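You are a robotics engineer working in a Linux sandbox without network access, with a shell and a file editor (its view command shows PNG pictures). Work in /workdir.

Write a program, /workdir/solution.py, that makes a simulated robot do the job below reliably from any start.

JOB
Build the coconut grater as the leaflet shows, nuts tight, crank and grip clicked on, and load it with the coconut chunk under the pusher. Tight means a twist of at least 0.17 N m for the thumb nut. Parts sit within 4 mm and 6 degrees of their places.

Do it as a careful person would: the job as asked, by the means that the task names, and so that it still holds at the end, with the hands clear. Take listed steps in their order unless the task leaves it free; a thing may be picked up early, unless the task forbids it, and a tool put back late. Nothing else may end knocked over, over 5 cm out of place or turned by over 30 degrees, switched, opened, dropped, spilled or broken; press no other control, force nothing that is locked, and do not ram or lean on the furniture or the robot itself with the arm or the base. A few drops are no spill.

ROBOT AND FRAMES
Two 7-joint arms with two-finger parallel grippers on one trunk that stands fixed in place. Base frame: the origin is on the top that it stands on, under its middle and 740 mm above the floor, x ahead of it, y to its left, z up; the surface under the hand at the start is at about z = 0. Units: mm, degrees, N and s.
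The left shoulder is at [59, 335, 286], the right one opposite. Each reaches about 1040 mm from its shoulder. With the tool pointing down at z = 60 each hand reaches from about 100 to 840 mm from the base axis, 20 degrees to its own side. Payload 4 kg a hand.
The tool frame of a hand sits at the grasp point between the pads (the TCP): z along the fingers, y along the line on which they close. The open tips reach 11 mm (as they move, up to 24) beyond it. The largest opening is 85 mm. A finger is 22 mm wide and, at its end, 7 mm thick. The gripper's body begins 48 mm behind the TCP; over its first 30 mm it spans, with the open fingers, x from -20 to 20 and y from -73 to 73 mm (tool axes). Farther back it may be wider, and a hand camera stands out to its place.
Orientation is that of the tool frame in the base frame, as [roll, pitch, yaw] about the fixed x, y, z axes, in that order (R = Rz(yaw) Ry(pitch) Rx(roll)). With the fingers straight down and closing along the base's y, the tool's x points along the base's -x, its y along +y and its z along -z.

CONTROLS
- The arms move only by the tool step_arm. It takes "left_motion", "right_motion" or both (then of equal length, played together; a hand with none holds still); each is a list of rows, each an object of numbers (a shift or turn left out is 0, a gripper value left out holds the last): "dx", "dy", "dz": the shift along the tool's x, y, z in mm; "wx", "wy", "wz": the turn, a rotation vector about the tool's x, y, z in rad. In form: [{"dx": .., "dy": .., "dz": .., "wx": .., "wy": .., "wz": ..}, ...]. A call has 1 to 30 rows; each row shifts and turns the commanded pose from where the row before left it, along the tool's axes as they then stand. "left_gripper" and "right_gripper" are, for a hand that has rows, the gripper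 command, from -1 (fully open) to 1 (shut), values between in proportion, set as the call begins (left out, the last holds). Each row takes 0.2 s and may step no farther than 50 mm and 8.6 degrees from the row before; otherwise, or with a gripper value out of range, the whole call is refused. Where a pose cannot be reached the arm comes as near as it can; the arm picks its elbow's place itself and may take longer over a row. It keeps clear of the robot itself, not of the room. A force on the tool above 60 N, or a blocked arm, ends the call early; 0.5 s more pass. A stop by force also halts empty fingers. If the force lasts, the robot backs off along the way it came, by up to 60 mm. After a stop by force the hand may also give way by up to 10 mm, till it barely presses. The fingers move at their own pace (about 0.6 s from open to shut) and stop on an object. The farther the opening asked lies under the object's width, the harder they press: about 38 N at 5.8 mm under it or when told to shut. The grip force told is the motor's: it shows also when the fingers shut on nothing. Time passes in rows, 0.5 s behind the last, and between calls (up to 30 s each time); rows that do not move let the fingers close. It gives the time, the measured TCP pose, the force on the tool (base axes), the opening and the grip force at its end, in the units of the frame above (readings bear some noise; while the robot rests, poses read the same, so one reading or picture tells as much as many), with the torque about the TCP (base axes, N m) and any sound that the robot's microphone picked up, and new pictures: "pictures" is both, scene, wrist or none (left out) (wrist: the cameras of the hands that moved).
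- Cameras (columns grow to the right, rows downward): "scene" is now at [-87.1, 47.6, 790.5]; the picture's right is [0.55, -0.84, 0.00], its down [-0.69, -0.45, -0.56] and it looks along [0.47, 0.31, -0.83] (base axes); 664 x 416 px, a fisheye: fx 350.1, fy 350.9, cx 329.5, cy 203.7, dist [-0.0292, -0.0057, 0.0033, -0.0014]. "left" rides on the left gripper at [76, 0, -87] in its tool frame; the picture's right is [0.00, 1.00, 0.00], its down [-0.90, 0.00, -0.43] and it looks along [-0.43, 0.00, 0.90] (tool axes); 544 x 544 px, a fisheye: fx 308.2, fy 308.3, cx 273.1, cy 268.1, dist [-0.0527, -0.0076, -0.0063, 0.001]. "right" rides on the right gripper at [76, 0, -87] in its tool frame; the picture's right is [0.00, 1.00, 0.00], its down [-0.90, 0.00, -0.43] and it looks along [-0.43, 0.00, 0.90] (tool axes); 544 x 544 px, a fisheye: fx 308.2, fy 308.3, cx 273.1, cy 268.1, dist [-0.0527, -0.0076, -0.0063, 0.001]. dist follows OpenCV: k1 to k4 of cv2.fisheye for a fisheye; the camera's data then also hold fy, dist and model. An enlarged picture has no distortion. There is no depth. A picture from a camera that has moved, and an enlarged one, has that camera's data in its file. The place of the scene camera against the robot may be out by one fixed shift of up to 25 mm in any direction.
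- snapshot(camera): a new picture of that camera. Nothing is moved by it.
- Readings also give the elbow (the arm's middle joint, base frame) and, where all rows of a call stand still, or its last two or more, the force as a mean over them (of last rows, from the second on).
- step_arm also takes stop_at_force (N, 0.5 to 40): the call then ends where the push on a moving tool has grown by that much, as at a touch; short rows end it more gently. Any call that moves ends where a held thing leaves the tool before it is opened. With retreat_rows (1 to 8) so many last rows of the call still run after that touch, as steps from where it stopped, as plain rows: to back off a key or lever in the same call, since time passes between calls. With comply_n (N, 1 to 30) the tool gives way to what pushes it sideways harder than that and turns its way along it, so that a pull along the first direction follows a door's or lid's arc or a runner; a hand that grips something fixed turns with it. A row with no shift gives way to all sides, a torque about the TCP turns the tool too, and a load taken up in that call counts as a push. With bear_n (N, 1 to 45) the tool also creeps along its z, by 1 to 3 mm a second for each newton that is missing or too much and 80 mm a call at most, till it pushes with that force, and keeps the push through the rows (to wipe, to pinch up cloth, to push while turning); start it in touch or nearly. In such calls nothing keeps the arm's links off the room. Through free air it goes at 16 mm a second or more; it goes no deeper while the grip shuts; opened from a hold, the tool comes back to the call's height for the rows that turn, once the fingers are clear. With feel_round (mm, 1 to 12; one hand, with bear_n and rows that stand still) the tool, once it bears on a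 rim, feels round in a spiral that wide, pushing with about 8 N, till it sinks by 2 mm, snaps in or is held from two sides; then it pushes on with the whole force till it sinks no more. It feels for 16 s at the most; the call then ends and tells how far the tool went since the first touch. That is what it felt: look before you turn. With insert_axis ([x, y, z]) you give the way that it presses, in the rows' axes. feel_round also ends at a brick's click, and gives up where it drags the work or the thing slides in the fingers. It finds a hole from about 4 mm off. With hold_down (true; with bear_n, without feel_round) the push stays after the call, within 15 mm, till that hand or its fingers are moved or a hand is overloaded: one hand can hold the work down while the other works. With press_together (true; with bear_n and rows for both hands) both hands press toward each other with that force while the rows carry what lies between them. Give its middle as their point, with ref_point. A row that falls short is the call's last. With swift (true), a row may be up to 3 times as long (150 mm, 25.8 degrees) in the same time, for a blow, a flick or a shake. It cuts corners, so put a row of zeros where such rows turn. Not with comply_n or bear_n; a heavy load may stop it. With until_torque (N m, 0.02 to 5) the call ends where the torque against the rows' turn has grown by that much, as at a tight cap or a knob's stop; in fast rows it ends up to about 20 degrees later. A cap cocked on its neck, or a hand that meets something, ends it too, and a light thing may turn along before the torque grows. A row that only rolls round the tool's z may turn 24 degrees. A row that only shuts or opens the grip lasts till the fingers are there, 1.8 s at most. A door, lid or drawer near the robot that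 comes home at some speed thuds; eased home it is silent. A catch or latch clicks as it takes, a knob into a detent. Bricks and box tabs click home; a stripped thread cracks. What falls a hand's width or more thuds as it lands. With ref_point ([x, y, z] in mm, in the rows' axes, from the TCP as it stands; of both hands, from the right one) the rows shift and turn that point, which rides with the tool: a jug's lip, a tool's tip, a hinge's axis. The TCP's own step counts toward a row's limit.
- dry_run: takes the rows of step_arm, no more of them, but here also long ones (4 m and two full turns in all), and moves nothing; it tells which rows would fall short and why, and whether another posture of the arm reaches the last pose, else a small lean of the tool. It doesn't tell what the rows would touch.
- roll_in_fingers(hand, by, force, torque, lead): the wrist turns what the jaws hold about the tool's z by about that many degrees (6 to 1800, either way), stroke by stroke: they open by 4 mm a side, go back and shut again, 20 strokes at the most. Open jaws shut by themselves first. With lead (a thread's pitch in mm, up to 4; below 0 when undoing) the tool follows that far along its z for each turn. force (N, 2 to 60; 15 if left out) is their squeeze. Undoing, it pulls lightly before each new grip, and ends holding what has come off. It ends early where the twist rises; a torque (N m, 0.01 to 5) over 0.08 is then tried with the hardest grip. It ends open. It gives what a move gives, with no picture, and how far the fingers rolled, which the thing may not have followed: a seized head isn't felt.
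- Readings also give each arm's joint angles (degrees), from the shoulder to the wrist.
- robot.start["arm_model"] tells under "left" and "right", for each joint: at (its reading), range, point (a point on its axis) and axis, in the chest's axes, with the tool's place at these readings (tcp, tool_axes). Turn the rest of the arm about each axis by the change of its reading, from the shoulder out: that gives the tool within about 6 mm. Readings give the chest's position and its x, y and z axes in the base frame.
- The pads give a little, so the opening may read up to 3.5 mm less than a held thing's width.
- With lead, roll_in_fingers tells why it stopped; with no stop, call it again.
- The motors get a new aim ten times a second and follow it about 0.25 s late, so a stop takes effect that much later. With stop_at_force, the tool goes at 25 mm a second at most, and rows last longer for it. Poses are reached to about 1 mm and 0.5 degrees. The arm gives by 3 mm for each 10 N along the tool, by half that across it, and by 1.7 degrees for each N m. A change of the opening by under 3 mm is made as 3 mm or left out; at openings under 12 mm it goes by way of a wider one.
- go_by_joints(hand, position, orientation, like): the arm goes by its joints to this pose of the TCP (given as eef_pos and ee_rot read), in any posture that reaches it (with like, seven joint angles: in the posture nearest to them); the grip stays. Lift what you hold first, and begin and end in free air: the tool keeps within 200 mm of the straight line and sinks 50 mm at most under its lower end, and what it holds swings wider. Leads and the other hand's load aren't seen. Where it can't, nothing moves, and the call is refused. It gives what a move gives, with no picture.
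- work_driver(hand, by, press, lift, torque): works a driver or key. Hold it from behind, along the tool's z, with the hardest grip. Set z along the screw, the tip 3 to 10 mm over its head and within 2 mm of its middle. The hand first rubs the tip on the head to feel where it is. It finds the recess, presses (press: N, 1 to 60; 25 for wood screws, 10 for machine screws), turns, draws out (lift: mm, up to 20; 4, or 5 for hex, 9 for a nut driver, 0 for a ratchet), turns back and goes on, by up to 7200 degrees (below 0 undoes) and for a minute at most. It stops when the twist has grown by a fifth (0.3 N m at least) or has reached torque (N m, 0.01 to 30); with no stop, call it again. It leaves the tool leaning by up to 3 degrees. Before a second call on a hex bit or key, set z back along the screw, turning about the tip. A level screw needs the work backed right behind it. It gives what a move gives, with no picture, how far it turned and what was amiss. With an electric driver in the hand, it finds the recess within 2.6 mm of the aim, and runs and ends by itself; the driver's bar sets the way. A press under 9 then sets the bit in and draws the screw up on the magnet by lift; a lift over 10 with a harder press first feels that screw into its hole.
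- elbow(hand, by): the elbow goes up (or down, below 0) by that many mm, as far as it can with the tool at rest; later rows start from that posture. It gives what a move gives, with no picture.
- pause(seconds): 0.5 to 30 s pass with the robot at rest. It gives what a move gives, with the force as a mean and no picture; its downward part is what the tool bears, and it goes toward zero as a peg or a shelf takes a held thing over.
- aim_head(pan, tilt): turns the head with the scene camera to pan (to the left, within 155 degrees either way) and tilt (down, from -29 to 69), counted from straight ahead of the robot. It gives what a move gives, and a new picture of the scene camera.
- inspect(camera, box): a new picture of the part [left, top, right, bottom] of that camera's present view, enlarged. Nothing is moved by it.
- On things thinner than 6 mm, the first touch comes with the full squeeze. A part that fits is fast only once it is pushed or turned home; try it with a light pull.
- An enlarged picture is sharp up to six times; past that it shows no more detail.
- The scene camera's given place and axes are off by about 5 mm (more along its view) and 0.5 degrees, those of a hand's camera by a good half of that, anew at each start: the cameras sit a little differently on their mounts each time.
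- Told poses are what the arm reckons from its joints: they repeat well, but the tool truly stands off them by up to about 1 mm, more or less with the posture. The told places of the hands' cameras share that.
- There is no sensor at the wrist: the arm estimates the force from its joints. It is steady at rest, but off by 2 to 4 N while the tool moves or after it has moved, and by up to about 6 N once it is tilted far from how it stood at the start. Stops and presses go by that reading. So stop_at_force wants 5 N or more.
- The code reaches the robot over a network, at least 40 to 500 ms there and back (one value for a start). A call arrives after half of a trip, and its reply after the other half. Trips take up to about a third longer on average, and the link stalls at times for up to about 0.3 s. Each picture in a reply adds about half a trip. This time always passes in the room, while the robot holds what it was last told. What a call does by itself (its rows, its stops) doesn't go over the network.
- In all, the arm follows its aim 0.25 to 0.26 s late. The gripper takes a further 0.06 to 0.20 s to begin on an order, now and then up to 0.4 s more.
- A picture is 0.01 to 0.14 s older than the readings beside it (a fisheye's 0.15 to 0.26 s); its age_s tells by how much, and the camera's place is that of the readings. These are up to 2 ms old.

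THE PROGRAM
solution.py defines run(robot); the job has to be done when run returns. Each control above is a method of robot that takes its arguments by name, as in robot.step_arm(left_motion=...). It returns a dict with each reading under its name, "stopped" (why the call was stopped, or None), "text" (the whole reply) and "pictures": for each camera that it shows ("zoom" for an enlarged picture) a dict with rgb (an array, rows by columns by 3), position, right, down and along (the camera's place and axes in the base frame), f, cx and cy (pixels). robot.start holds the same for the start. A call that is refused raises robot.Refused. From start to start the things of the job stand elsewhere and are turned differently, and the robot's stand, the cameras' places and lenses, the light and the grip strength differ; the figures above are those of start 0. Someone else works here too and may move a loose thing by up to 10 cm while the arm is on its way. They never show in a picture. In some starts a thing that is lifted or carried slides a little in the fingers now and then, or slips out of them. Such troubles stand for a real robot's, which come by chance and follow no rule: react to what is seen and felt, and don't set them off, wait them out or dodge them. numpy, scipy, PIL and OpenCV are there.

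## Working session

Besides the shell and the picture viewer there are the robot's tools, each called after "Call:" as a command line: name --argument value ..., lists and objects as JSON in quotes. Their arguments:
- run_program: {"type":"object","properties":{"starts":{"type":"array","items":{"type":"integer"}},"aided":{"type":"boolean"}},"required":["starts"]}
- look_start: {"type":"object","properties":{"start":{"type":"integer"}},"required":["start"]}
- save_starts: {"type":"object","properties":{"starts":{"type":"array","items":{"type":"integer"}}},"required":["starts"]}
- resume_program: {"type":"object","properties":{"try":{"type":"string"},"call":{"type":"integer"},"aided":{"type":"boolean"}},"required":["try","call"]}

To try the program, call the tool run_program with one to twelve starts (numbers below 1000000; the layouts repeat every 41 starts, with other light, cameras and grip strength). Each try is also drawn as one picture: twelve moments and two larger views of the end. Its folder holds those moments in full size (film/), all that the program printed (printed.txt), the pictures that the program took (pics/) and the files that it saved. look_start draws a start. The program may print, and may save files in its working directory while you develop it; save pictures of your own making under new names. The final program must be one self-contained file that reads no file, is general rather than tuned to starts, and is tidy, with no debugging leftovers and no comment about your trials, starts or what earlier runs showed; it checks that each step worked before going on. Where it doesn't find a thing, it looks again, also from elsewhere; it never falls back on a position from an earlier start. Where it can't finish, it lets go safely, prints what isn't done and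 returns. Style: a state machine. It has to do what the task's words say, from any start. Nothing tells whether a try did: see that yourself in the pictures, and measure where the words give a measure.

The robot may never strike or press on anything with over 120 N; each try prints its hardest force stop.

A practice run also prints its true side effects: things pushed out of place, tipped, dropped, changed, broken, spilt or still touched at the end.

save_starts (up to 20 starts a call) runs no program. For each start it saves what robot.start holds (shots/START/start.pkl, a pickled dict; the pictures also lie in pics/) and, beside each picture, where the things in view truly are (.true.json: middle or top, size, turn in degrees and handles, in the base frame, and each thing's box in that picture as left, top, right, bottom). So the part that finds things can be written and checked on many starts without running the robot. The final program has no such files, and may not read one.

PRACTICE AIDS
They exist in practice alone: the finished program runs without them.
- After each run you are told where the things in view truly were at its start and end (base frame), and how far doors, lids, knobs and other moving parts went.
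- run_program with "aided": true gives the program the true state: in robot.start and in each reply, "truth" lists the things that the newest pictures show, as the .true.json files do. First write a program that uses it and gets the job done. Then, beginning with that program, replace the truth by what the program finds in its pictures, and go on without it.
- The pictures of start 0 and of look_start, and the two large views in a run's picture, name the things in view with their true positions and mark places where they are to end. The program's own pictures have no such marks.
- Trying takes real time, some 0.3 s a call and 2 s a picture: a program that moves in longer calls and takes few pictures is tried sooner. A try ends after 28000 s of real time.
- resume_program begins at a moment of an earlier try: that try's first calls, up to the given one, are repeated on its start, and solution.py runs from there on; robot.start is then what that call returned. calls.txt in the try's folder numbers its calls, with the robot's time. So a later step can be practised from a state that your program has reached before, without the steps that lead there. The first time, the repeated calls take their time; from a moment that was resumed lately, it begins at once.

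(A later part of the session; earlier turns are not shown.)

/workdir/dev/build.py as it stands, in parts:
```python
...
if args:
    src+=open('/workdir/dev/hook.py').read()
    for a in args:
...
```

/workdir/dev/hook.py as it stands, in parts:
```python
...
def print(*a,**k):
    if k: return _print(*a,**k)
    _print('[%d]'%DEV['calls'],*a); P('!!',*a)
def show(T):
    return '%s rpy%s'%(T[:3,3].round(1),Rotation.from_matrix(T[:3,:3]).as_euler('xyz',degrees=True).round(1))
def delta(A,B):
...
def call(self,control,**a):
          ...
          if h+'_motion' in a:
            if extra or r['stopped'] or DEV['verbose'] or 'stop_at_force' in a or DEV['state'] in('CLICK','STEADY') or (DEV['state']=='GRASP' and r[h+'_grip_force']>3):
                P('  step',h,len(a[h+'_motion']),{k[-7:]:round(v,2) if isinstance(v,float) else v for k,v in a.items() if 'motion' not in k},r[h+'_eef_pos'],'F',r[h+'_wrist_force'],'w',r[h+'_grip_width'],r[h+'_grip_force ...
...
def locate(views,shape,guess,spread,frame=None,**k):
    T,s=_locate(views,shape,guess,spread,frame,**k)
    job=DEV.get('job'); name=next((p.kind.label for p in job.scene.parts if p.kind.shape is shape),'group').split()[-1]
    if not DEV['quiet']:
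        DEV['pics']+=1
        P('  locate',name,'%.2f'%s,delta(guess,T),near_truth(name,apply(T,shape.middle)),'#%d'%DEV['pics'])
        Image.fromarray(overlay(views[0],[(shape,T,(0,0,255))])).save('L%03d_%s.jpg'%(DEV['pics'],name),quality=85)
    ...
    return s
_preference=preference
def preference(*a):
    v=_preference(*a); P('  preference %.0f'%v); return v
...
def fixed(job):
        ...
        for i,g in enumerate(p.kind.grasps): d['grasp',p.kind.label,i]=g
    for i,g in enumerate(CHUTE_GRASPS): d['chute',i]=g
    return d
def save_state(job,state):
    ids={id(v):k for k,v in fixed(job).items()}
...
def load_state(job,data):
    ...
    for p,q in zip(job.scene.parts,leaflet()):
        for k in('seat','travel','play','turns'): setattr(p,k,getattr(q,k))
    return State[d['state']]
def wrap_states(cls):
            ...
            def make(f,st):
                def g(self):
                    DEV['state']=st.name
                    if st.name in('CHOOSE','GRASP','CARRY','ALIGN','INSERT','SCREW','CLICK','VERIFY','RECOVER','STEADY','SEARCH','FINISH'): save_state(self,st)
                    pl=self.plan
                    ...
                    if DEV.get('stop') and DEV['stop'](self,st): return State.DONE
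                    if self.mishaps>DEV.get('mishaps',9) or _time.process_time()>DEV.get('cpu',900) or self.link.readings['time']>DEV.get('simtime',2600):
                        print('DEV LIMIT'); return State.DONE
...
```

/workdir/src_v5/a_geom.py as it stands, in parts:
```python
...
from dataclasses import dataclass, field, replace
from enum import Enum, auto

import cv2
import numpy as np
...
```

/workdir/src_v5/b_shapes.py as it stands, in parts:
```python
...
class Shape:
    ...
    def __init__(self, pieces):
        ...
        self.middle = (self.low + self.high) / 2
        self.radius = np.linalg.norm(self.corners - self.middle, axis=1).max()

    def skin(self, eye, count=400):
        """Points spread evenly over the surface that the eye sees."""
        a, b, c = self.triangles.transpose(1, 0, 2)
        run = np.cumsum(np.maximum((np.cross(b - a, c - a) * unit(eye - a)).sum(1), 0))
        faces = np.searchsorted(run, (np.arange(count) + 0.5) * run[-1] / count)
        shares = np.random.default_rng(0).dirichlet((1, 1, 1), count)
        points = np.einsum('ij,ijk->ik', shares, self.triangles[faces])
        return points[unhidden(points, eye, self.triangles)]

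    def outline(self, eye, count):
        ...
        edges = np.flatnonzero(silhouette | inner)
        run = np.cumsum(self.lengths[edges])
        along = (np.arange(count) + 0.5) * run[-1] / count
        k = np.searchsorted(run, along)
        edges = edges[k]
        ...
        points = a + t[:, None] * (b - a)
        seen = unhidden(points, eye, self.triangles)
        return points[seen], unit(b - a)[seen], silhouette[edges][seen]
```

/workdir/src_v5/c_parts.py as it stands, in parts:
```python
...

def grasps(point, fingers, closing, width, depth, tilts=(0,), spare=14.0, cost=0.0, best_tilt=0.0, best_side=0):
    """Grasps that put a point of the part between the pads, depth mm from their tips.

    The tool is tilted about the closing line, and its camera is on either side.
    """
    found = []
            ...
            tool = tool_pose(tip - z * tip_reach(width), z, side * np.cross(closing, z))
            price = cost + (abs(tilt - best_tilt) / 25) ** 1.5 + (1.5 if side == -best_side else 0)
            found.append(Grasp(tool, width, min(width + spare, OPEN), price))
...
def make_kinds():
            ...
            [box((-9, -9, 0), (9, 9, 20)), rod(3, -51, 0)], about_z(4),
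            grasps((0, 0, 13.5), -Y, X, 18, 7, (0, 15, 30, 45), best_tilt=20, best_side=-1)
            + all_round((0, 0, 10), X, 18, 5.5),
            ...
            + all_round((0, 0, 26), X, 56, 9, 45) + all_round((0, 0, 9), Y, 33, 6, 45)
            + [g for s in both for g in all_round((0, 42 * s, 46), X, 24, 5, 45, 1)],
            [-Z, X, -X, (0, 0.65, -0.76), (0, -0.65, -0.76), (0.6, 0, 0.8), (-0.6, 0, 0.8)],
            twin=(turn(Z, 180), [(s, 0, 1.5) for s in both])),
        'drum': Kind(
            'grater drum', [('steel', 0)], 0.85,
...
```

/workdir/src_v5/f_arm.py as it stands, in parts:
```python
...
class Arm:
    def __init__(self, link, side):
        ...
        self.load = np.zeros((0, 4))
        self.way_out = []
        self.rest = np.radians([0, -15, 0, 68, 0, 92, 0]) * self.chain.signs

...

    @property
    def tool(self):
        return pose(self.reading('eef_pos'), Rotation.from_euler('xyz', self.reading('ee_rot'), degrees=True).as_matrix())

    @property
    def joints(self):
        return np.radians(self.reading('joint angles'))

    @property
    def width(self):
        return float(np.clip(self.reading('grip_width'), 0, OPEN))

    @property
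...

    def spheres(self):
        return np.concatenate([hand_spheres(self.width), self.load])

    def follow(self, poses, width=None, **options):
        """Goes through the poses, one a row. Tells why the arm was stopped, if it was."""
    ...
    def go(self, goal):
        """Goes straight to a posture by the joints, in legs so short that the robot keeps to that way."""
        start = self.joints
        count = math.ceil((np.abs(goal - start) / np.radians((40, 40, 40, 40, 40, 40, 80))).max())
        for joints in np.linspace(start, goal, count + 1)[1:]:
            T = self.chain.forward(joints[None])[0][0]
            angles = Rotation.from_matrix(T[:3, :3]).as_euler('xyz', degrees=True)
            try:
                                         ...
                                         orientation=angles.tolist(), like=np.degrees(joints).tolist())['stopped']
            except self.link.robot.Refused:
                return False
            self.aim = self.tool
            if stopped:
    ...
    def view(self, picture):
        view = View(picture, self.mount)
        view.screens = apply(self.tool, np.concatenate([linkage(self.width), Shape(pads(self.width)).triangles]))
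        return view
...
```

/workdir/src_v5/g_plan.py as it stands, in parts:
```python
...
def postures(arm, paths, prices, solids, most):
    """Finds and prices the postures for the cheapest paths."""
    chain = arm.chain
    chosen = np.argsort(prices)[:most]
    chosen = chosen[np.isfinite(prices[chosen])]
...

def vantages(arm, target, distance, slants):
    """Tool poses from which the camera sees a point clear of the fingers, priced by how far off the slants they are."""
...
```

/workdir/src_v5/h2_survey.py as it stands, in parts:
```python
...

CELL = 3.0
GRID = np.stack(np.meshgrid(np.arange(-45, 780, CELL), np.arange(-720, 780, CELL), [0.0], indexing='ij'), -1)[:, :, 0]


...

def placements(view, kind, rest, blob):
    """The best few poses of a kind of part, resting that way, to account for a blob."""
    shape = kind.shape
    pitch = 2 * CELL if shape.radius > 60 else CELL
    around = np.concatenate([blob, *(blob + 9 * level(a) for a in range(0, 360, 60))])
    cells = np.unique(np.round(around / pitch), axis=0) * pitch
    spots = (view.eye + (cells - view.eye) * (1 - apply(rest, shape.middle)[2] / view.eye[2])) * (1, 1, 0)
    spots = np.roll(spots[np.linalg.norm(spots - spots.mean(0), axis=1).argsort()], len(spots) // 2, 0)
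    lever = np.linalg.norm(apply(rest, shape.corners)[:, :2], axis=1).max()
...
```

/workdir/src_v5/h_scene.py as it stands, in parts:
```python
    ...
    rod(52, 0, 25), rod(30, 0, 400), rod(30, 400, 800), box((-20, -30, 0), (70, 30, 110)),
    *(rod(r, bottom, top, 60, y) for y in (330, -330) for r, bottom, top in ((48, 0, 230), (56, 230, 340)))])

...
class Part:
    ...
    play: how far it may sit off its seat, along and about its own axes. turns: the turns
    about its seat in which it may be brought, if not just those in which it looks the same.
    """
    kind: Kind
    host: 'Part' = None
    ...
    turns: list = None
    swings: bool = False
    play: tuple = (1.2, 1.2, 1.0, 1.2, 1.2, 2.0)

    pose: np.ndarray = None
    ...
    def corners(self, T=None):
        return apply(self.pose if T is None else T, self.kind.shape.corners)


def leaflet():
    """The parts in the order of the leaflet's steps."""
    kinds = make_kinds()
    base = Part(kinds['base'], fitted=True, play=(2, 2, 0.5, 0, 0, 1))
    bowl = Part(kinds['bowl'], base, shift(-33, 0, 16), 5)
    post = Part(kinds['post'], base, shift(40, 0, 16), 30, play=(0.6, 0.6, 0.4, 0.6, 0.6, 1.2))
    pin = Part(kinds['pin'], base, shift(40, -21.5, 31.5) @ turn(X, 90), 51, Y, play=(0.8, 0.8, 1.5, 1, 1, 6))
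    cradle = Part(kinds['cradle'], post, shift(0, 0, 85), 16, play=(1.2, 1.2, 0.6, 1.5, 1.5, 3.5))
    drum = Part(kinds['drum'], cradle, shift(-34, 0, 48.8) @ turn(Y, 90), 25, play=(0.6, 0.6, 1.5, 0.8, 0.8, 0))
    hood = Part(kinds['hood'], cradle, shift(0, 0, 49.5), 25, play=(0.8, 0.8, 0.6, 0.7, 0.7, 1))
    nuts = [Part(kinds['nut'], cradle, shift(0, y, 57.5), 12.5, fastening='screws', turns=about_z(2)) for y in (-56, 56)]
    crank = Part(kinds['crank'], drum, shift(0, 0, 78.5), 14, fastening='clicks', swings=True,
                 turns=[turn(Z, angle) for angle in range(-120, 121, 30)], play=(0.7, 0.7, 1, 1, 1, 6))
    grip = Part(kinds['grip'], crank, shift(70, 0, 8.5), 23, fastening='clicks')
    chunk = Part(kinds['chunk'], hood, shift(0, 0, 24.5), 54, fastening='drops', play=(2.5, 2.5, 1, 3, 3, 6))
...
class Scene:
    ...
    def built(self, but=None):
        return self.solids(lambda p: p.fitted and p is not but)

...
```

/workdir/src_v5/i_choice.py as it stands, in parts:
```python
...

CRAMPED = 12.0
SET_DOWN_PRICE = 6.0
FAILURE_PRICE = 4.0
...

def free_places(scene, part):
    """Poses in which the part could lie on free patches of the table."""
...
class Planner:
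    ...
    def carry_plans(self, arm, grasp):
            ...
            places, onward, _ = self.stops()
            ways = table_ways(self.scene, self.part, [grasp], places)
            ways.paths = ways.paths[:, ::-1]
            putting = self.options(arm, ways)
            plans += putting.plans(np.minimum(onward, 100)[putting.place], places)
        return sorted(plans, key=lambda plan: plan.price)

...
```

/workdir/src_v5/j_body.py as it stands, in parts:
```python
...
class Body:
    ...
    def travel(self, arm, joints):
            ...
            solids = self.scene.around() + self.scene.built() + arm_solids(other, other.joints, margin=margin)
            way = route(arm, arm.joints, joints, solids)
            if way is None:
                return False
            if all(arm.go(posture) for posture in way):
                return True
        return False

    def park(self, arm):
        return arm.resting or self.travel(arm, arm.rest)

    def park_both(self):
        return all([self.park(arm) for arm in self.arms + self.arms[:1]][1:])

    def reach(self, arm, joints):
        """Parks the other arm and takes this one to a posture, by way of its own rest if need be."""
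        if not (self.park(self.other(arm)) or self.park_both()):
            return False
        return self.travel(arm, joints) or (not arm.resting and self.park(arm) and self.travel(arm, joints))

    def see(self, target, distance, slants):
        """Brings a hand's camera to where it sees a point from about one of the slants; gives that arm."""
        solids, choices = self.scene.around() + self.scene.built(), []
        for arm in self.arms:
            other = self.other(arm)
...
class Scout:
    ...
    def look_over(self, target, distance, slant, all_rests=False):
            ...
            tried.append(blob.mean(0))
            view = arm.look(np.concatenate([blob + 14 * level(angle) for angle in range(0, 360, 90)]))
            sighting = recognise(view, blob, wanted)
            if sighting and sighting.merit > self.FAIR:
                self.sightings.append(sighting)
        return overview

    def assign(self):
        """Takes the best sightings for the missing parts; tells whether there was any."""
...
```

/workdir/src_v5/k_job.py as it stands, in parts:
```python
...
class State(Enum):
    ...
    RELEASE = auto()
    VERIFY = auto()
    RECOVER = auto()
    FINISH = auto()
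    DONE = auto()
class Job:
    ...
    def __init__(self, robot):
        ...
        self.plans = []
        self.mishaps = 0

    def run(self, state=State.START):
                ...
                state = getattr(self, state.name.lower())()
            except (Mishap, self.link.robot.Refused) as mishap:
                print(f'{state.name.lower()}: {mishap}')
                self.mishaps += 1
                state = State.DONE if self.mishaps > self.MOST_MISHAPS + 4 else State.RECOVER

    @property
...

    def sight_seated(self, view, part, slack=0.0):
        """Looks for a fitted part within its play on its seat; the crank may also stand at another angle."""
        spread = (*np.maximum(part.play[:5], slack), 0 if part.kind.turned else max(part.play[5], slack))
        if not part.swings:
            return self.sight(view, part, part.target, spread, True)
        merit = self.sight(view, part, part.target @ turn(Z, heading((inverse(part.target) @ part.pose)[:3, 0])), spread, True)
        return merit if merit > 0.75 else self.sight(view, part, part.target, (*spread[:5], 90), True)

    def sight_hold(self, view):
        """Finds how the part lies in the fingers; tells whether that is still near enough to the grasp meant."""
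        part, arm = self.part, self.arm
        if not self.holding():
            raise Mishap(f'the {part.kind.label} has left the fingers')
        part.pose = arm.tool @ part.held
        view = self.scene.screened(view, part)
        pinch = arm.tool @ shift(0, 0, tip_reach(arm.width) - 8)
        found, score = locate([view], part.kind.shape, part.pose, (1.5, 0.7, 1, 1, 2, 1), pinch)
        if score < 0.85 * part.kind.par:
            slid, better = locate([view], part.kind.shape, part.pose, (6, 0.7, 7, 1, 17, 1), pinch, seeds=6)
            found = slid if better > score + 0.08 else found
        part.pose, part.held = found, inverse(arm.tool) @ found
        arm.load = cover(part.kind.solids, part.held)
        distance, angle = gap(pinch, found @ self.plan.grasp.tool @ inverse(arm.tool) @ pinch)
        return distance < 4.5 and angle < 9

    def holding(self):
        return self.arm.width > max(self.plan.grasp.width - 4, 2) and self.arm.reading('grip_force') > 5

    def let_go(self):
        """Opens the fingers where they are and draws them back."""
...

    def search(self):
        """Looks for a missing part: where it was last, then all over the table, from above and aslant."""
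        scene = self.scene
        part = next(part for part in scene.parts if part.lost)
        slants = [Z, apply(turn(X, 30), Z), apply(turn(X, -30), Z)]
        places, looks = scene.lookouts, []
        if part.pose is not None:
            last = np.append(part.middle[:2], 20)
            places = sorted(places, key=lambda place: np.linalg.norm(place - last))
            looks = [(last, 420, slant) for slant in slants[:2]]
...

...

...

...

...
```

```bash
cd /workdir && python3 - <<'E'
import re
def sub(fn,old,new,count=1):
    s=open('src/'+fn).read()
    assert s.count(old)>=1,(fn,old)
    assert count!=1 or s.count(old)==1,(fn,old,s.count(old))
    open('src/'+fn,'w').write(s.replace(old,new))

# shapes: focus
sub('b_shapes.py',"""        self.radius = np.linalg.norm(self.corners - self.middle, axis=1).max()

""","""        self.radius = np.linalg.norm(self.corners - self.middle, axis=1).max()
        self.focus = None

    def about(self, centre, radius):
        \"\"\"The same shape, of which only the edges near a point are looked for.\"\"\"
        twin = copy.copy(self)
        twin.middle, twin.focus = np.array(centre, float), radius
        return twin

""")
sub('b_shapes.py',"""        run = np.cumsum(self.lengths[edges])
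        along =""","""        run = np.cumsum(self.lengths[edges])
        count = count if self.focus is None else math.ceil(run[-1] * 8 / self.focus ** 0.5 / 0.6)
        along =""")
sub('b_shapes.py',"""        seen = unhidden(points, eye, self.triangles)
        return points[seen], unit""","""        seen = np.linalg.norm(points - self.middle, axis=1) < (self.focus or np.inf)
        seen[seen] = unhidden(points[seen], eye, self.triangles)
        return points[seen], unit""")
sub('b_shapes.py',"math.ceil(run[-1] * 8 / self.focus ** 0.5 / 0.6)","math.ceil(run[-1] * 30 / self.focus)")

# parts
sub('c_parts.py',"""cost=0.0, best_tilt=0.0, best_side=0):
    \"\"\"Grasps that put a point of the part between the pads, depth mm from their tips.

    The tool is tilted about the closing line, and its camera is on either side.
""","""cost=0.0, best_tilt=0.0, side_cost=0.0):
    \"\"\"Grasps that put a point of the part between the pads, depth mm from their tips.

    The tool is tilted about the closing line, and its camera is on either side, on one of them at an extra cost.
""")
sub('c_parts.py',"(1.5 if side == -best_side else 0)","(side_cost if side > 0 else 0)")
sub('c_parts.py',"best_tilt=20, best_side=-1)","best_tilt=20, side_cost=8)")
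sub('c_parts.py',"best_side=-1","side_cost=1.5",0)
sub('c_parts.py',"""            + [g for s in both for g in all_round((0, 42 * s, 46), X, 24, 5, 45, 1)],
""","""            + [g for s in both for g in all_round((0, 42 * s, 46), X, 24, 5, 45, 1)]
            + [replace(g, fitting=False) for s in both for angle in (45, 90, 135)
               for g in grasps((0, 56 * s, 60), -Z, level(angle), 6, 7, (0, 30, -30, 45, -45), cost=4, best_tilt=0)],
""".replace(", best_tilt=0",""))

# scene
sub('h_scene.py',"rod(r, bottom, top, 60, y) for y in (330, -330) for r, bottom, top in ((48, 0, 230), (56, 230, 340))","rod(61, 0, 340, 60, y) for y in (330, -330)")
sub('h_scene.py',"""    about its seat in which it may be brought, if not just those in which it looks the same.
""","""    about its seat in which it may be brought, if not just those in which it looks the same.
    peg: if it goes onto a peg of its host, the radius of a ball that holds this peg.
""")
sub('h_scene.py',"""    swings: bool = False
""","""    swings: bool = False
    peg: float = 0.0
""")
sub('h_scene.py',"""    @property
    def lineage(self):""","""    @property
    def peg_middle(self):
        \"\"\"In the host's frame.\"\"\"
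        return self.seat[:3, 3] - self.way * self.travel / 2

    @property
    def swung(self):
        \"\"\"By how many degrees the part stands turned about its seat.\"\"\"
        return heading((inverse(self.ideal) @ self.pose)[:3, 0])

    @property
    def lineage(self):""")
sub('h_scene.py',"shift(0, 0, 85), 16, play","shift(0, 0, 85), 16, peg=22, play")
sub('h_scene.py',"fastening='screws', turns=about_z(2)) for","fastening='screws', turns=about_z(2), peg=10)\n            for")
sub('h_scene.py',"fastening='clicks', swings=True,","fastening='clicks', swings=True, peg=22,")
sub('h_scene.py',"23, fastening='clicks')","23, fastening='clicks', peg=22)")
sub('h_scene.py',"""    @property
    def due(self):""","""    @property
    def grip(self):
        return self.parts[-3]

    @property
    def due(self):""")
sub('h_scene.py',"return self.solids(lambda p: p.fitted and p is not but)","return self.solids(lambda p: p.fitted and but not in p.lineage)")

# arm
sub('f_arm.py',"""        self.way_out = []
        self.rest""","""        self.way_out, self.shunned, self.balked = [], [], None
        self.rest""")
sub('f_arm.py',"""    def follow(self, poses""","""    def shuns(self, tools):
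        \"\"\"Tells which poses of the tool are like one that the robot has refused to go to.\"\"\"
        like = np.zeros(tools.shape[:-2], bool)
        for T in self.shunned:
            like |= (np.linalg.norm((tools - T)[..., :3, 3], axis=-1) < 25) & ((tools * T)[..., :3, :3].sum((-1, -2)) > 2.93)
        return like

    def screens(self):
        \"\"\"The triangles of the gripper, in its own frame.\"\"\"
        return np.concatenate([linkage(self.width), Shape(pads(self.width)).triangles])

    def follow(self, poses""")
sub('f_arm.py',"apply(self.tool, np.concatenate([linkage(self.width), Shape(pads(self.width)).triangles]))","apply(self.tool, self.screens())")
sub('f_arm.py',"""        start = self.joints
        count""","""        start, self.balked = self.joints, None
        count""")
sub('f_arm.py',"""            except self.link.robot.Refused:
                return False""","""            except self.link.robot.Refused:
                self.balked = joints
                return False""")

# planning
sub('g_plan.py',"""    chain = arm.chain
    chosen = np.argsort(prices)[:most]""","""    chain, prices = arm.chain, np.where(arm.shuns(paths).any(1), np.inf, prices)
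    chosen = np.argsort(prices)[:most]""")
sub('g_plan.py',"""def vantages(arm""","""def room_toward(arm, ends, solids, begin=0.0):
    \"\"\"The room that the arm keeps on short straight moves of its tool, from a share of the way on.\"\"\"
    joints, arrived, links = arm.chain.track(np.tile(arm.joints, (len(ends), 1)), ends, 6)
    paths, spheres = np.stack([arm.tool + begin * (ends - arm.tool), ends], 1), arm.spheres()
    room = np.minimum.reduce([room_for(paths, spheres, solids), above_table(paths, spheres),
                              arm_clearance(arm.chain, ends, links, solids)])
    return np.where(arrived & (arm.chain.margin(joints) > 6), room, -np.inf)


def peek(arm, part, solids):
    \"\"\"A pose close by from which the camera sees the host's peg, past the fingers and the part in them.\"\"\"
    middle = part.host.pose @ shift(*part.peg_middle) @ swing(Z, part.way)
    spots = apply(middle, [12 * level(a) + z * part.travel * Z for a in range(0, 360, 45) for z in (-0.5, 0, 0.5)])
    screens = np.concatenate([arm.screens(), apply(part.held, part.kind.shape.triangles)])
    offsets = np.array([(x, y, 0) for x in (0, -30, -60) for y in (0, 35, -35, 70, -70)])
    tools = np.array([arm.tool @ shift(*offset) for offset in offsets])
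    room = room_toward(arm, tools, solids)
    merit = np.where(room >= min(room[0], 8) - 1, -0.001 * np.linalg.norm(offsets, axis=1), -np.inf)
    for k, T in enumerate(tools):
        camera = T @ arm.camera
        ray = middle[:3, 3] - camera[:3, 3]
        merit[k] += unhidden(apply(inverse(T), spots), arm.camera[:3, 3], screens).mean() \\
            - 0.003 * angle_between(ray, -Z) - (angle_between(ray, camera[:3, 2]) > 40)
    return tools[merit.argmax()]


def vantages(arm""")

sub('i_choice.py',"""
CRAMPED = 12.0""","""CRANK_PIN_GRASPS = grasps((0, 0, 17), -Y, X, 8, 8.5, (15, 30, 45), spare=20, best_tilt=30, side_cost=1.5)

CRAMPED = 12.0""")
sub('i_choice.py',"""def free_places(""","""def handle_arc(grip):
    \"\"\"How far the crank's handle is from where it hangs, at steps on its way there.\"\"\"
    crank = grip.host
    places = [(crank.pose @ turn(Z, -angle) @ grip.seat)[:3, 3] for angle in np.linspace(0, crank.swung, 7)]
    return np.array(places) - places[-1]


def swing_plans(scene, arm, other):
    \"\"\"Ways to take the crank by its handle and lead it round, the hand not turning, till it hangs.\"\"\"
    grip, crank = scene.grip, scene.grip.host
    grasps = [g for g in grip.kind.grasps if g.fitting] if grip.fitted else CRANK_PIN_GRASPS
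    turns = np.array(grip.kind.symmetries)
    tools = grip.ideal @ turns[:, None] @ np.array([g.tool for g in grasps])
    side, grasp = np.nonzero(tools[..., 2, 2] < 0.1)
    arcs = [[moved(T, offset) for offset in handle_arc(grip)] for T in tools[side, grasp]]
    paths = np.array([(arc[0] @ LOOK, *arc[::2], arc[-1] @ LOOK) for arc in arcs])
    ways = Ways(grasps, paths, np.zeros(len(paths), int), turns[side], grasp)
    around, built = scene.around() + arm_solids(other, other.rest), scene.built(crank).add(crank.pose, crank.kind.solids[:1])
    return Options(arm, ways.priced(grip, slice(1, 5), around, built, (4, 0)), around + built).plans()


def free_places(""")
sub('i_choice.py',"""            ways = table_ways(self.scene, self.part, [grasp], places)
            ways.paths = ways.paths[:, ::-1]
            putting = self.options(arm, ways)
            plans += putting.plans(np.minimum(onward, 100)[putting.place], places)
""","""            for fall in (0, 7, 15):
                ways = table_ways(self.scene, self.part, [grasp], shift(0, 0, fall) @ places)
                ways.paths = ways.paths[:, ::-1]
                putting = self.options(arm, ways)
                plans += putting.plans(np.minimum(onward, 100)[putting.place], places)
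                if plans:
                    break
""")

sub('j_body.py',"""            way = route(arm, arm.joints, joints, solids)
            if way is None:
                return False
            if all(arm.go(posture) for posture in way):
                return True
        return False
""","""            way = route(arm, arm.joints, joints, solids)
            if way is None and self.edge_away(arm, solids):
                way = route(arm, arm.joints, joints, solids)
            if way is None:
                return False
            if all(arm.go(posture) for posture in way):
                return True
            if other.resting and np.array_equal(arm.balked, joints) and joints is not arm.rest:
                arm.shunned.append(arm.tool_at(joints))
                return False
        return False

    def edge_away(self, arm, solids):
        \"\"\"Moves a hemmed-in hand a short straight way to where it has more room; tells whether it did.\"\"\"
        ways = [Z, -arm.tool[:3, 2]] + [unit(level(a) + rise * Z) for a in range(0, 360, 45) for rise in (0, 1)]
        ends = np.array([moved(arm.tool, 70 * way) for way in ways])
        here = room_toward(arm, arm.tool[None], solids)[0]
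        room = np.where(room_toward(arm, ends, solids) > min(here, 5) - 1, room_toward(arm, ends, solids, 0.8), -np.inf)
        if not room.max() > here + 5:
            return False
        arm.feel(ends[room.argmax()], 15)
        return True
""")
sub('j_body.py',"""        if not (self.park(self.other(arm)) or self.park_both()):
            return False
        return self.travel(arm, joints) or (not arm.resting and self.park(arm) and self.travel(arm, joints))
""","""        if arm.shuns(arm.tool_at(joints)) or not (self.park(self.other(arm)) or self.park_both()):
            return False
        if self.travel(arm, joints):
            return True
        return not (arm.resting or arm.shuns(arm.tool_at(joints))) and self.park(arm) and self.travel(arm, joints)
""")
sub('f_arm.py',"""    def spheres(self):""","""    def tool_at(self, joints):
        return self.chain.forward(joints[None])[0][0]

    def spheres(self):""")
sub('f_arm.py',"T = self.chain.forward(joints[None])[0][0]\n            angles","T = self.tool_at(joints)\n            angles")
E
grep -n "best_side" src/*.py dev/t17.py; cat dev/t17.py | head -50
```

```text
exec(open('/workdir/dev/load.py').read()); exec(open('/workdir/dev/fake.py').read()); exec(open('/workdir/dev/layouts.py').read())
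def nm(p): return p.kind.label.split()[-1]
for s in map(int,sys.argv[1:]):
    link=Link(FakeRobot(pickle.load(open(f'shots/{s}/start.pkl','rb')))); arms=[Arm(link,'left'),Arm(link,'right')]
    sc,_,_=layout(s)
    for p in sc.parts: p.lost=False
    for a in arms: link.readings[a.side+'_joint angles']=np.degrees(a.rest)
    out=[]; t=time.time()
    b=better_base(sc,arms)
    if b is not None:
        out.append('BASE(%.0f,%.0f:%.0f>%.0f%s)'%(*gap(sc.base.pose,b),building_price(sc,arms,sc.base.pose),building_price(sc,arms,b),' blocked'*int(room_for(np.array([[sc.base.pose,b]]),cover(sc.base.kind.solids[:1],np.eye(4)),sc.around())[0]<2))); sc.move(sc.base,b)
    def errands():
        due=sc.due
        for p in sc.parts:
            if not p.fitted and p is not due and not p.checked and cornered(sc,p,arms): yield p
        yield due
        yield from blockers(sc,due,arms)
    for n in range(24):
        if sc.due is None: break
        for p in errands():
            pl=Planner(sc,p,arms); plans=pl.fetch_plans()
            if plans: break
        else:
            p=sc.due; out.append('!!%s(%.0f,%s)'%(nm(p),Planner(sc,p,arms).fetch_price(),[round(Planner(sc,p,arms).fittings(a,p.kind.grasps).cheapest().min(),1) for a in arms])); p.pose=p.target; p.fitted=True; continue
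        f=plans[0]; p.held=inverse(f.grasp.tool); link.readings[f.arm.side+'_joint angles']=np.degrees(f.last)
        c=Planner(sc,p,arms).carry_plans(f.arm,f.grasp); p.held=None; link.readings[f.arm.side+'_joint angles']=np.degrees(f.arm.rest)
        if not c: out.append('??'+nm(p)); p.pose=p.target; p.fitted=True; continue
        if c[0].spot is None: out.append('%s%.0f'%(f.arm.side[0],f.price)); p.pose=p.target; p.fitted=True
        else: out.append('[%s%s %s%.0f]'%(nm(p),'' if p is sc.due else '*',f.arm.side[0],f.price)); p.pose=c[0].spot; p.moves+=1; p.checked=False
    print('%2d'%s,' '.join(out),'%.0fs'%(time.time()-t),flush=True)
```

```bash
cd /workdir && cat > dev/ed.py <<'E'
def sub(fn,old,new,count=1):
    s=open('/workdir/src/'+fn).read()
    assert s.count(old)>=1,(fn,old)
    assert count!=1 or s.count(old)==1,(fn,old,s.count(old))
    open('/workdir/src/'+fn,'w').write(s.replace(old,new))
def method(fn,name,new):
    """replace a def (method or function) by new text"""
    import re
    s=open('/workdir/src/'+fn).read()
    ms=list(re.finditer(r'^( *)def %s\('%name,s,re.M)); assert len(ms)==1,(name,len(ms))
    m=ms[0]; ind=len(m.group(1)); lines=s[m.start():].split('\n'); n=1
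    while n<len(lines) and (not lines[n].strip() or len(lines[n])-len(lines[n].lstrip())>ind): n+=1
    while not lines[n-1].strip(): n-=1
    open('/workdir/src/'+fn,'w').write(s[:m.start()]+new.strip('\n')+'\n'+'\n'.join(lines[n:]))
E
python3 - <<'E'
exec(open('/workdir/dev/ed.py').read())
sub('h_scene.py',"""        return apply(self.pose if T is None else T, self.kind.shape.corners)
""","""        return apply(self.pose if T is None else T, self.kind.shape.corners)

    def swing_range(self):
        \"\"\"The poses to which the part may have swung since it was last seen.\"\"\"
        if not self.swings:
            return [self.pose]
        return [self.target @ turn(Z, angle) for angle in np.arange(min(self.swung, 0) - 36, max(self.swung, 0) + 42, 12)]

    def extent(self):
        return np.concatenate([self.corners(T) for T in self.swing_range()])
""")
sub('h_scene.py',"play=(0.7, 0.7, 1, 1, 1, 6)","play=(0.7, 0.7, 1, 1, 1, 1.5)")
K='k_job.py'
sub(K,"    VERIFY = auto()\n","    VERIFY = auto()\n    TURN_CRANK = auto()\n")
sub(K,"        self.mishaps = 0\n","        self.mishaps = self.turnings = 0\n")
method(K,'run' if False else 'sight_seated','''
    def sight_seated(self, view, part, slack=0.0):
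        """Looks for a fitted part within its play on its seat; the crank may also stand at another angle."""
        spread = (*np.maximum(part.play[:5], slack), 0 if part.kind.turned else max(part.play[5], slack))
        if part.swings and not self.sight_swing(view, part):
            return 0.0
        return self.sight(view, part, part.target @ turn(Z, part.swung if part.swings else 0), spread, True)

    def sight_swing(self, view, crank):
        """Looks for the crank's handle at every angle that it may have; tells whether one of them stands out."""
        shape = self.scene.appearance(crank).shape.about(self.scene.grip.peg_middle, 38)
        view = self.scene.screened(view, *self.scene.group(crank))
        tried = [locate([view], shape, T, (0.8, 0.8, 1.2, 0, 0, 4), T, seeds=1) for T in crank.swing_range()]
        found, score = max(tried, key=lambda entry: entry[1])
        clear = score > max(0.45, *(other + 0.1 for T, other in tried if gap(T, found)[1] > 18))
        if clear:
            self.scene.move(crank, found)
        return clear

    def sight_peg(self, arm, part):
        """Looks closely at the peg that the part goes onto, and sets the host by it; tells how well it matches."""
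        host = part.host
        view = arm.look(apply(host.pose, part.peg_middle + part.peg * np.array([X, -X, Y, -Y, Z, -Z])))
        found, score = locate([self.scene.screened(view, host)], host.kind.shape.about(part.peg_middle, part.peg),
                              host.pose, (1.5, 1.5, 0.4, 0, 0, 0))
        if score > 0.5:
            self.scene.move(host, found)
        return score
''')
sub(K,'''            except (Mishap, self.link.robot.Refused) as mishap:
                print(f'{state.name.lower()}: {mishap}')
                self.mishaps += 1
                state = State.DONE if self.mishaps > self.MOST_MISHAPS + 4 else State.RECOVER
''','''            except Exception as mishap:
                print(f'{state.name.lower()}: {mishap}')
                self.mishaps += 1
                excess = self.mishaps - self.MOST_MISHAPS
                state = State.RECOVER if excess < 4 else State.FINISH if excess < 7 else State.DONE
        left = [part.kind.label for part in self.scene.parts if not part.fitted]
        print('Not done: ' + ', '.join(left) if left else 'The grater is built and loaded.')
''')
sub(K,"""            return State.SEARCH
        for part in self.errands()""","""            return State.SEARCH
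        grip = self.scene.grip
        if grip.host.fitted and abs(grip.host.swung) > (4 if grip.fitted else 10) and self.turnings < 2:
            return State.TURN_CRANK
        for part in self.errands()""")
sub(K,"arm.glide(moved(tool, 20 * Z))","arm.glide(moved(tool, 25 * Z))")
method(K,'align','''
    def align(self):
        """Finds how the part lies in the fingers and, from there or from close by, where its seat is."""
        part, arm, host, other = self.part, self.arm, self.part.host, self.body.other(self.arm)
        held, target, hover = part.held, part.target, arm.aim
        if not self.sight_hold(arm.look(part.corners(arm.tool @ held))) or gap(held, part.held)[1] > 5:
            self.let_go_of_chute()
            return State.CARRY
        merits = [1.0 if self.helper else self.sight_base(arm)]
        if part.peg:
            arm.way_out = [hover]
            arm.glide(peek(arm, part, self.scene.around() + self.scene.built() + arm_solids(other, other.joints)))
            part.pose = arm.tool @ part.held
        view = arm.look(np.concatenate([host.extent(), part.corners(part.target)]))
        merits += [self.sight_seated(view, p) for p in host.lineage[1:]]
        merits.append(self.sight(view, host, host.pose, (0.7, 0.7, 0.3, 0.3, 0.3, 0 if host.kind.turned else 0.7)))
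        if part.peg:
            self.sight_peg(arm, part)
            arm.glide(hover)
        if max(merits) < 0.55:
            self.lose(self.scene.base)
            raise Mishap('the grater is not where it was')
        if gap(target, part.target)[0] > 15:
            raise Mishap(f'the {host.kind.label} has moved')
        return State.INSERT
''')
sub(K,"gap(stood, base.pose)[0] > 4:","gap(stood, base.pose)[0] > 8:")
sub(K,"""        aside = swing(Z, way)[:3, :3] @ level(137.5 * len(part.failures)) * (1.2 if len(part.failures) > 1 else 0)
""","""        aside = swing(Z, way)[:3, :3] @ level(137.5 * len(part.failures)) * (1.2 if part.misses > 1 else 0)
""")
method(K,'click','''
    def click(self):
        """Pushes harder step by step until the part snaps on; the grip then leads the crank to where it hangs."""
        part, arm, way = self.part, self.arm, self.part.inward
        start = arm.aim
        for depth in np.arange(2.5, 46, 2.5):
            spent = -arm.force @ way > 52 or (arm.tool - self.home)[:3, 3] @ way > 13
            if 'snap' in self.link.heard or spent or arm.follow([moved(start, way * depth)] * 3):
                break
        arm.follow(paced(arm.aim, self.home, 4) + [self.home] * 2)
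        if 'snap' not in self.link.heard and not arm.feel(moved(self.home, -9 * way), 8, 2):
            part.misses += 2
            self.fail('does not click on')
        if part.host.swings and 1.5 < abs(part.host.swung) < 15:
            arm.follow(paced(arm.aim, moved(arm.aim, -handle_arc(part)[0]), 2), stop_at_force=15)
            self.scene.move(part.host, part.host.pose @ turn(Z, -part.host.swung))
        return State.RELEASE
''')
sub(K,"        self.part.pose = self.part.target\n","        self.part.pose = self.part.target @ (self.plan.turned if self.part.swings else np.eye(4))\n")
method(K,'verify','''
    def verify(self):
        part, arm = self.part, self.arm
        for slant in (None, Z, part.host.pose[:3, :3] @ unit((1, 1, 1.5)), part.host.pose[:3, :3] @ unit((1, -1, 1.5))):
            arm = arm if slant is None else self.body.see(part.middle, 290, [slant])
            if arm and self.seated(arm.look(np.concatenate([part.extent(), part.host.extent()]))):
                self.turnings = 0
                return State.CHOOSE
        part.fitted = False
        self.lose(part)
        self.fail('is not on its seat')

    def turn_crank(self):
        """Takes the crank by its handle and leads it round till it hangs."""
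        grip, crank = self.scene.grip, self.scene.grip.host
        self.turnings += 1
        plans = [plan for arm in self.arms for plan in swing_plans(self.scene, arm, self.body.other(arm))]
        plans.sort(key=lambda plan: plan.price + plan.arm.resting)
        plan = next((plan for plan in plans if self.body.reach(plan.arm, plan.first)), None)
        if plan is None:
            return State.CHOOSE
        self.part, self.plan, arm, swung = crank, plan, plan.arm, crank.swung
        arm.set_jaws(plan.grasp.opening)
        self.sight_seated(arm.look(crank.extent()), crank)
        if abs(crank.swung - swung) > 10:
            return State.CHOOSE
        tool = pose(grip.target[:3, 3], grip.ideal[:3, :3]) @ plan.turned @ plan.grasp.tool
        arm.way_out = [arm.tool]
        arm.glide(tool @ shift(0, 0, -40))
        arm.feel(tool, 10)
        arm.set_jaws(plan.grasp.width - 2.5)
        arc = [moved(arm.tool, offset) for offset in handle_arc(grip) - handle_arc(grip)[0]]
        if self.holding() and not arm.follow([T for A, B in zip(arc, arc[1:]) for T in paced(A, B, 4.5)], stop_at_force=20):
            self.scene.move(crank, crank.pose @ turn(Z, -crank.swung))
        self.let_go()
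        self.sight_seated(arm.look(crank.extent()), crank)
        return State.CHOOSE
''')
method(K,'finish','''
    def finish(self):
        """Lowers what is still held till it touches down, lets go of everything and parks the arms."""
        self.let_go_of_chute()
        if self.part and self.part.held is not None:
            self.arm.feel(moved(self.arm.tool, -self.arm.tool[2, 3] * Z), 7)
            self.let_go()
        self.body.park_both()
        return State.DONE
''')

# plate search
sub('h2_survey.py',"""def placements(view, kind, rest, blob):
    \"\"\"The best few poses of a kind of part, resting that way, to account for a blob.\"\"\"
    shape = kind.shape
    pitch = 2 * CELL if shape.radius > 60 else CELL
    around = np.concatenate([blob, *(blob + 9 * level(a) for a in range(0, 360, 60))])
    cells = np.unique(np.round(around / pitch), axis=0) * pitch
    spots = (view.eye + (cells - view.eye) * (1 - apply(rest, shape.middle)[2] / view.eye[2])) * (1, 1, 0)
""","""def plate_blobs(view, base, known):
    \"\"\"The points of the base's plate at which a picture shows something that is neither green nor one of the known bodies.\"\"\"
    points = apply(base, np.stack(np.meshgrid(np.arange(-90, 91, CELL), np.arange(-54, 55, CELL), [PLATE]), -1)[:, :, 0])
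    hidden = cv2.dilate(shadow(view, known) | shadow(view, view.screens), disc(3 * view.scale(base[:3, 3])))
    u, v = np.moveaxis(np.clip(view.project(points).round().astype(int), 0, view.size - 1), -1, 0)
    odd = view.shows(view.project(points)) & (hidden[v, u] == 0) & ~looks(view, 'green', points.reshape(-1, 3)).reshape(u.shape)
    count, labels = cv2.connectedComponents(binary_opening(odd, np.ones((2, 2))).astype(np.uint8))
    return [points[labels == k] for k in range(1, count) if (labels == k).sum() >= 12]


def placements(view, kind, rest, blob):
    \"\"\"The best few poses of a kind of part, resting that way, to account for a blob.\"\"\"
    shape, floor = kind.shape, blob[0, 2]
    pitch = 2 * CELL if shape.radius > 60 else CELL
    around = np.concatenate([blob, *(blob + 9 * level(a) for a in range(0, 360, 60))])
    cells = np.unique(np.round(around / pitch), axis=0) * pitch
    spots = view.eye + (cells - view.eye) * (1 - apply(rest, shape.middle)[2] / (view.eye[2] - floor))
    spots[:, 2] = floor
""")
sub('h2_survey.py',"CELL = 3.0\n","CELL = 3.0\nPLATE = 16.0\n")
sub('j_body.py',"""    def assign(self):""","""    def look_over_plate(self, slant):
        \"\"\"Looks whether a missing part has fallen on the base's plate.\"\"\"
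        scene = self.scene
        arm = self.body.see(scene.base.middle, 340, [slant])
        if arm is None:
            return
        view = arm.look(scene.base.corners())
        known = [apply(part.pose, piece.vertices) for part in scene.parts[1:] if part.known
                 for piece in part.kind.shape.pieces if len(piece.vertices)]
        wanted = [(part.kind, rest) for part in scene.parts if part.lost for rest in part.kind.rests]
        for blob in plate_blobs(view, scene.base.pose, known):
            self.examine(arm, blob, wanted)

    def examine(self, arm, blob, wanted):
        view = arm.look(np.concatenate([blob + 14 * level(angle) for angle in range(0, 360, 90)]))
        sighting = recognise(view, blob, wanted)
        if sighting and sighting.merit > self.FAIR:
            self.sightings.append(sighting)

    def assign(self):""")
sub('j_body.py',"""            view = arm.look(np.concatenate([blob + 14 * level(angle) for angle in range(0, 360, 90)]))
            sighting = recognise(view, blob, wanted)
            if sighting and sighting.merit > self.FAIR:
                self.sightings.append(sighting)
        return overview""","""            self.examine(arm, blob, wanted)
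        return overview""")
method(K,'search','''
    def search(self):
        """Looks for a missing part: where it was last, on the plate, then all over the table, from above and aslant."""
        scene, scout = self.scene, self.scout
        part = next(part for part in scene.parts if part.lost)
        slants = [Z, apply(turn(X, 30), Z), apply(turn(X, -30), Z)]
        places, first = scene.lookouts, []
        if part.pose is not None:
            last = np.append(part.middle[:2], 20)
            places = sorted(places, key=lambda place: np.linalg.norm(place - last))
            first = [partial(scout.look_over, last, 420, slant, True) for slant in slants[:2]]
        looks = [partial(scout.look_over, place, 430, slant, part.pose is not None or slant is not Z)
                 for slant in slants for place in places]
        if first and scene.base.known:
            sides = [partial(scout.look_over_plate, scene.base.pose[:3, :3] @ (0.3, side, 1.4)) for side in (-1, 1)]
            looks = sides + looks if np.linalg.norm(last - scene.base.middle) < 230 else looks + sides
        for look in first + looks:
            if scout.assign():
                return State.CHOOSE
            look()
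        return State.CHOOSE if scout.assign() else State.FINISH
''')
sub('a_geom.py',"from enum import Enum, auto\n","from enum import Enum, auto\nfrom functools import partial\n")

# hook
s=open('dev/hook.py').read()
s=s.replace("""    _print('[%d]'%DEV['calls'],*a); P('!!',*a)""","""    _print('[%d]'%DEV['calls'],*a); P('!!',*a)
    import sys; e=sys.exc_info()[1]
    if e is not None and not isinstance(e,Mishap): _print(traceback.format_exc()[-700:]); DEV['bugs']=DEV.get('bugs',0)+1""")
s=s.replace("if self.mishaps>DEV.get('mishaps',9) or","if DEV.get('bugs',0)>1 or self.mishaps>DEV.get('mishaps',9) or")
s=s.replace("""if extra or r['stopped'] or DEV['verbose'] or 'stop_at_force' in a or DEV['state'] in('CLICK','STEADY')""","""if DEV['state']=='INSERT':
                arm=DEV['job'].arm; e=(arm.tool-arm.aim)[:3,3]; w=DEV['job'].part.inward; P('  lag',(e-w*(e@w)).round(1),'%.1f'%(e@w),'%.1f deg'%gap(arm.tool,arm.aim)[1])
            if extra or r['stopped'] or DEV['verbose'] or 'stop_at_force' in a or DEV['state'] in('CLICK','TURN_CRANK')""")
s=s.replace("name=next((p.kind.label for p in job.scene.parts if p.kind.shape is shape),'group').split()[-1]","name=next((p.kind.label for p in job.scene.parts if p.kind.shape.pieces is shape.pieces),'group').split()[-1]")
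s=s.replace("P('  locate',name,'%.2f'%s,delta(guess,T),near_truth(name,apply(T,shape.middle))","P('  locate',name+('PEG' if shape.focus else ''),'%.2f'%s,delta(guess,T),near_truth(name,apply(T,(shape.low+shape.high)/2))")
s=s.replace("""    T,s=_locate(views,shape,guess,spread,frame,**k)
""","""    T,s=_locate(views,shape,guess,spread,frame,**k); DEV.setdefault('scores',[]).append((T,s))
""")
s=s.replace("_preference=preference\n","""_swing=Job.sight_swing
def sight_swing(self,view,crank):
    DEV['quiet']=True; DEV['scores']=[]; r=_swing(self,view,crank); DEV['quiet']=False; DEV['pics']+=1
    P('  swing',r,'%.1f'%crank.swung,' '.join('%.0f:%.0f'%(heading((inverse(crank.ideal)@T)[:3,0]),100*s) for T,s in DEV['scores']),near_truth('crank',crank.middle),'#%d'%DEV['pics'])
    Image.fromarray(overlay(view,[(crank.kind.shape,crank.pose,(0,0,255))])).save('L%03d_swing.jpg'%DEV['pics'],quality=85)
    return r
Job.sight_swing=sight_swing
_preference=preference
""")
s=s.replace("    for i,g in enumerate(CHUTE_GRASPS): d['chute',i]=g\n","    for i,g in enumerate(CHUTE_GRASPS): d['chute',i]=g\n    for i,g in enumerate(CRANK_PIN_GRASPS): d['crankpin',i]=g\n")
s=s.replace("""        for k in('seat','travel','play','turns'): setattr(p,k,getattr(q,k))
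""","""        for k in('seat','travel','play','turns','peg'): setattr(p,k,getattr(q,k))
    for a in job.arms: vars(a).setdefault('shunned',[]); vars(a).setdefault('balked',None)
    job.scene.furniture.entries=job.scene.furniture.entries[:3]+STAND.entries+job.scene.furniture.entries[-6:] if len(job.scene.furniture.entries)>3+len(STAND.entries)+6 else job.scene.furniture.entries
""")
s=s.replace("'STEADY','SEARCH','FINISH')","'STEADY','SEARCH','FINISH','TURN_CRANK','RELEASE')")
open('dev/hook.py','w').write(s)
E
python3 dev/build.py dev && (OMP_NUM_THREADS=1 python3 dev/t17.py $(seq 0 2 28) > /tmp/t17a.txt 2>&1 & OMP_NUM_THREADS=1 python3 dev/t17.py $(seq 1 2 27) > /tmp/t17b.txt 2>&1; wait; sort -n /tmp/t17a.txt /tmp/t17b.txt)
```

```text
2855 lines
 0 l1 l1 r4 r2 r1 l3 l2 l1 r2 r8 l4 l1 8s
 1 l1 r2 r6 r2 r4 l2 l2 r1 l4 r4 r4 l2 9s
 2 l1 l1 r6 r3 r2 r5 r2 r2 r9 l11 l1 l2 9s
 3 l1 l1 r7 r2 r2 r3 l1 l1 r10 r3 r3 r2 8s
 4 l1 l1 r4 r2 r2 [hood r11] l2 r2 l2 r2 [grip l9] r2 l1 l2 29s
 5 l1 l2 r3 r3 r2 l2 l2 l1 r2 [grip l10] r2 l2 l1 19s
 6 l1 l1 r7 l1 r2 l4 r2 l2 r2 r2 l1 l1 9s
 7 l1 r2 r9 l1 l2 l3 l2 [nut r8] l2 r2 r5 l1 l1 10s
 8 l1 r1 l4 r2 r3 l4 l3 r2 r2 [grip l9] r2 l2 l1 20s
 9 BASE(40,24:inf>1) l1 r2 r5 r4 r2 l3 r1 l2 r3 r3 l2 l1 19s
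10 l1 l1 l4 l2 l2 [hood r10] l3 l2 l1 r5 r4 l2 l2 16s
11 l1 r2 [pin l20] r7 l2 l2 l2 l1 l2 r2 [grip l9] r2 r3 l2 19s
12 l1 r2 [nut* l8] r4 l1 r2 l2 l1 r2 r1 r2 r2 r3 14s
13 l1 l1 r3 [cradle l14] l3 l2 l3 [nut r8] l1 l3 [crank l10] r4 [grip l9] r2 l2 l2 37s
14 BASE(20,24:inf>1) l1 l1 [drum* l7] l3 r2 r2 [hood l8] r2 r2 l1 r2 r2 r7 l1 39s
15 l1 l1 r4 l1 r1 [hood r9] l1 l2 r1 [crank l11] r3 [grip l9] r3 r2 l2 34s
16 l1 l1 r4 l4 r1 l3 l2 l2 r9 r3 l2 l2 10s
17 l1 l2 r4 r6 r1 l3 r2 l2 r3 [grip r10] r3 l2 l1 19s
18 l2 l1 r4 l3 r2 r2 l2 l1 r2 r10 l2 l2 9s
19 l1 l1 l4 r2 l4 r4 r3 l2 l6 l5 r2 r9 9s
20 l1 l1 r6 r2 r1 l5 r2 l2 [crank l9] r3 [grip r10] r2 l4 l2 25s
21 l1 l1 [drum* l8] r4 l2 r2 r3 l2 l1 [crank r9] r3 r3 r5 l2 24s
22 l1 l1 [nut* r7] [pin r14] r4 r2 r2 l4 l1 l1 [crank l9] r2 r4 l1 l1 23s
23 l1 l4 r14 l2 r2 l6 l2 [nut l10] l3 r7 r3 r3 l2 15s
24 l1 l1 [nut* r8] r10 l1 r2 l4 l1 l2 r2 r3 l1 l2 15s
25 l1 l1 [pin l20] l13 l2 l5 l2 [nut r9] l1 l2 l3 [grip r10] l3 r4 l1 28s
26 l1 r3 r3 l1 r6 l2 l2 l2 r3 l7 l5 r2 9s
27 l1 l1 [pin r14] r5 r5 r2 l3 [nut l11] l3 l1 r5 [grip r10] r2 l2 l1 24s
28 l1 l1 r7 l1 r2 l6 r2 l2 r2 r3 l1 l2 10s
```

```bash
cd /workdir
python3 dev/build.py dev 40:0:500:CLICK
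```

```text
/workdir/runs/040_start0/state_0500_CLICK.pkl
2857 lines
```

Call:
resume_program --try "040_start0" --call 500 --aided true

```text
start 0: the program ran to its end; ended at 1403 s after 233 calls; force stops 0; side effects: none; picture: runs/043_start0/film.png
truly, at the start (base frame, mm): green grater base middle [435.0, 199.0, 23.0], turned -91.0 degrees; white catch bowl middle [437.0, 444.0, 21.0], turned -155.0 degrees; square post middle [529.0, 353.0, 51.0], turned 112.0 degrees; lock pin middle [160.0, 156.0, 9.0], turned 180.0 degrees; drum cradle middle [295.0, 297.0, 35.0], turned 20.0 degrees; grater drum middle [388.0, -48.0, 46.0], turned 17.0 degrees; feed hood middle [261.0, 448.0, 39.0], turned 123.0 degrees; coconut chunk middle [531.0, 202.0, 12.0], turned -72.0 degrees; wooden pusher middle [465.0, 2.0, 35.0], turned 171.0 degrees; thumb nut middle [304.0, -87.0, 12.0], turned -47.0 degrees; thumb nut middle [367.0, 57.0, 12.0], turned -145.0 degrees; grater crank middle [289.0, 26.0, 11.0], turned 54.0 degrees; crank grip middle [188.0, -9.0, 11.0], turned 24.0 degrees; brass top nut middle [380.0, -170.0, 11.0], turned -90.0 degrees; rusty cone middle [450.0, -170.0, 26.0], turned -90.0 degrees; scrap tin middle [260.0, -205.0, 11.0], turned -90.0 degrees
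truly, at the end (base frame, mm): green grater base middle [426.0, 198.0, 23.0], turned -98.0 degrees; white catch bowl middle [433.0, 230.0, 37.0], turned -162.0 degrees; square post middle [421.0, 158.0, 67.0], turned 82.0 degrees; lock pin middle [412.0, 159.0, 32.0], turned -98.0 degrees; drum cradle middle [421.0, 158.0, 136.0], turned -101.0 degrees; grater drum middle [419.0, 147.0, 151.0], turned -10.0 degrees; feed hood middle [420.0, 158.0, 190.0], turned -100.0 degrees; coconut chunk middle [425.0, 152.0, 187.0], turned -100.0 degrees; wooden pusher middle [421.0, 157.0, 234.0], turned 170.0 degrees; thumb nut middle [366.0, 168.0, 171.0], turned -39.0 degrees; thumb nut middle [476.0, 148.0, 171.0], turned -77.0 degrees; grater crank middle [413.0, 100.0, 117.0], turned -2.0 degrees; crank grip middle [413.0, 84.0, 82.0], turned -10.0 degrees
[565] align: the crank has moved
[586] insert: the crank grip stopped 18 mm short of its seat
[732] The grater is built and loaded.
```

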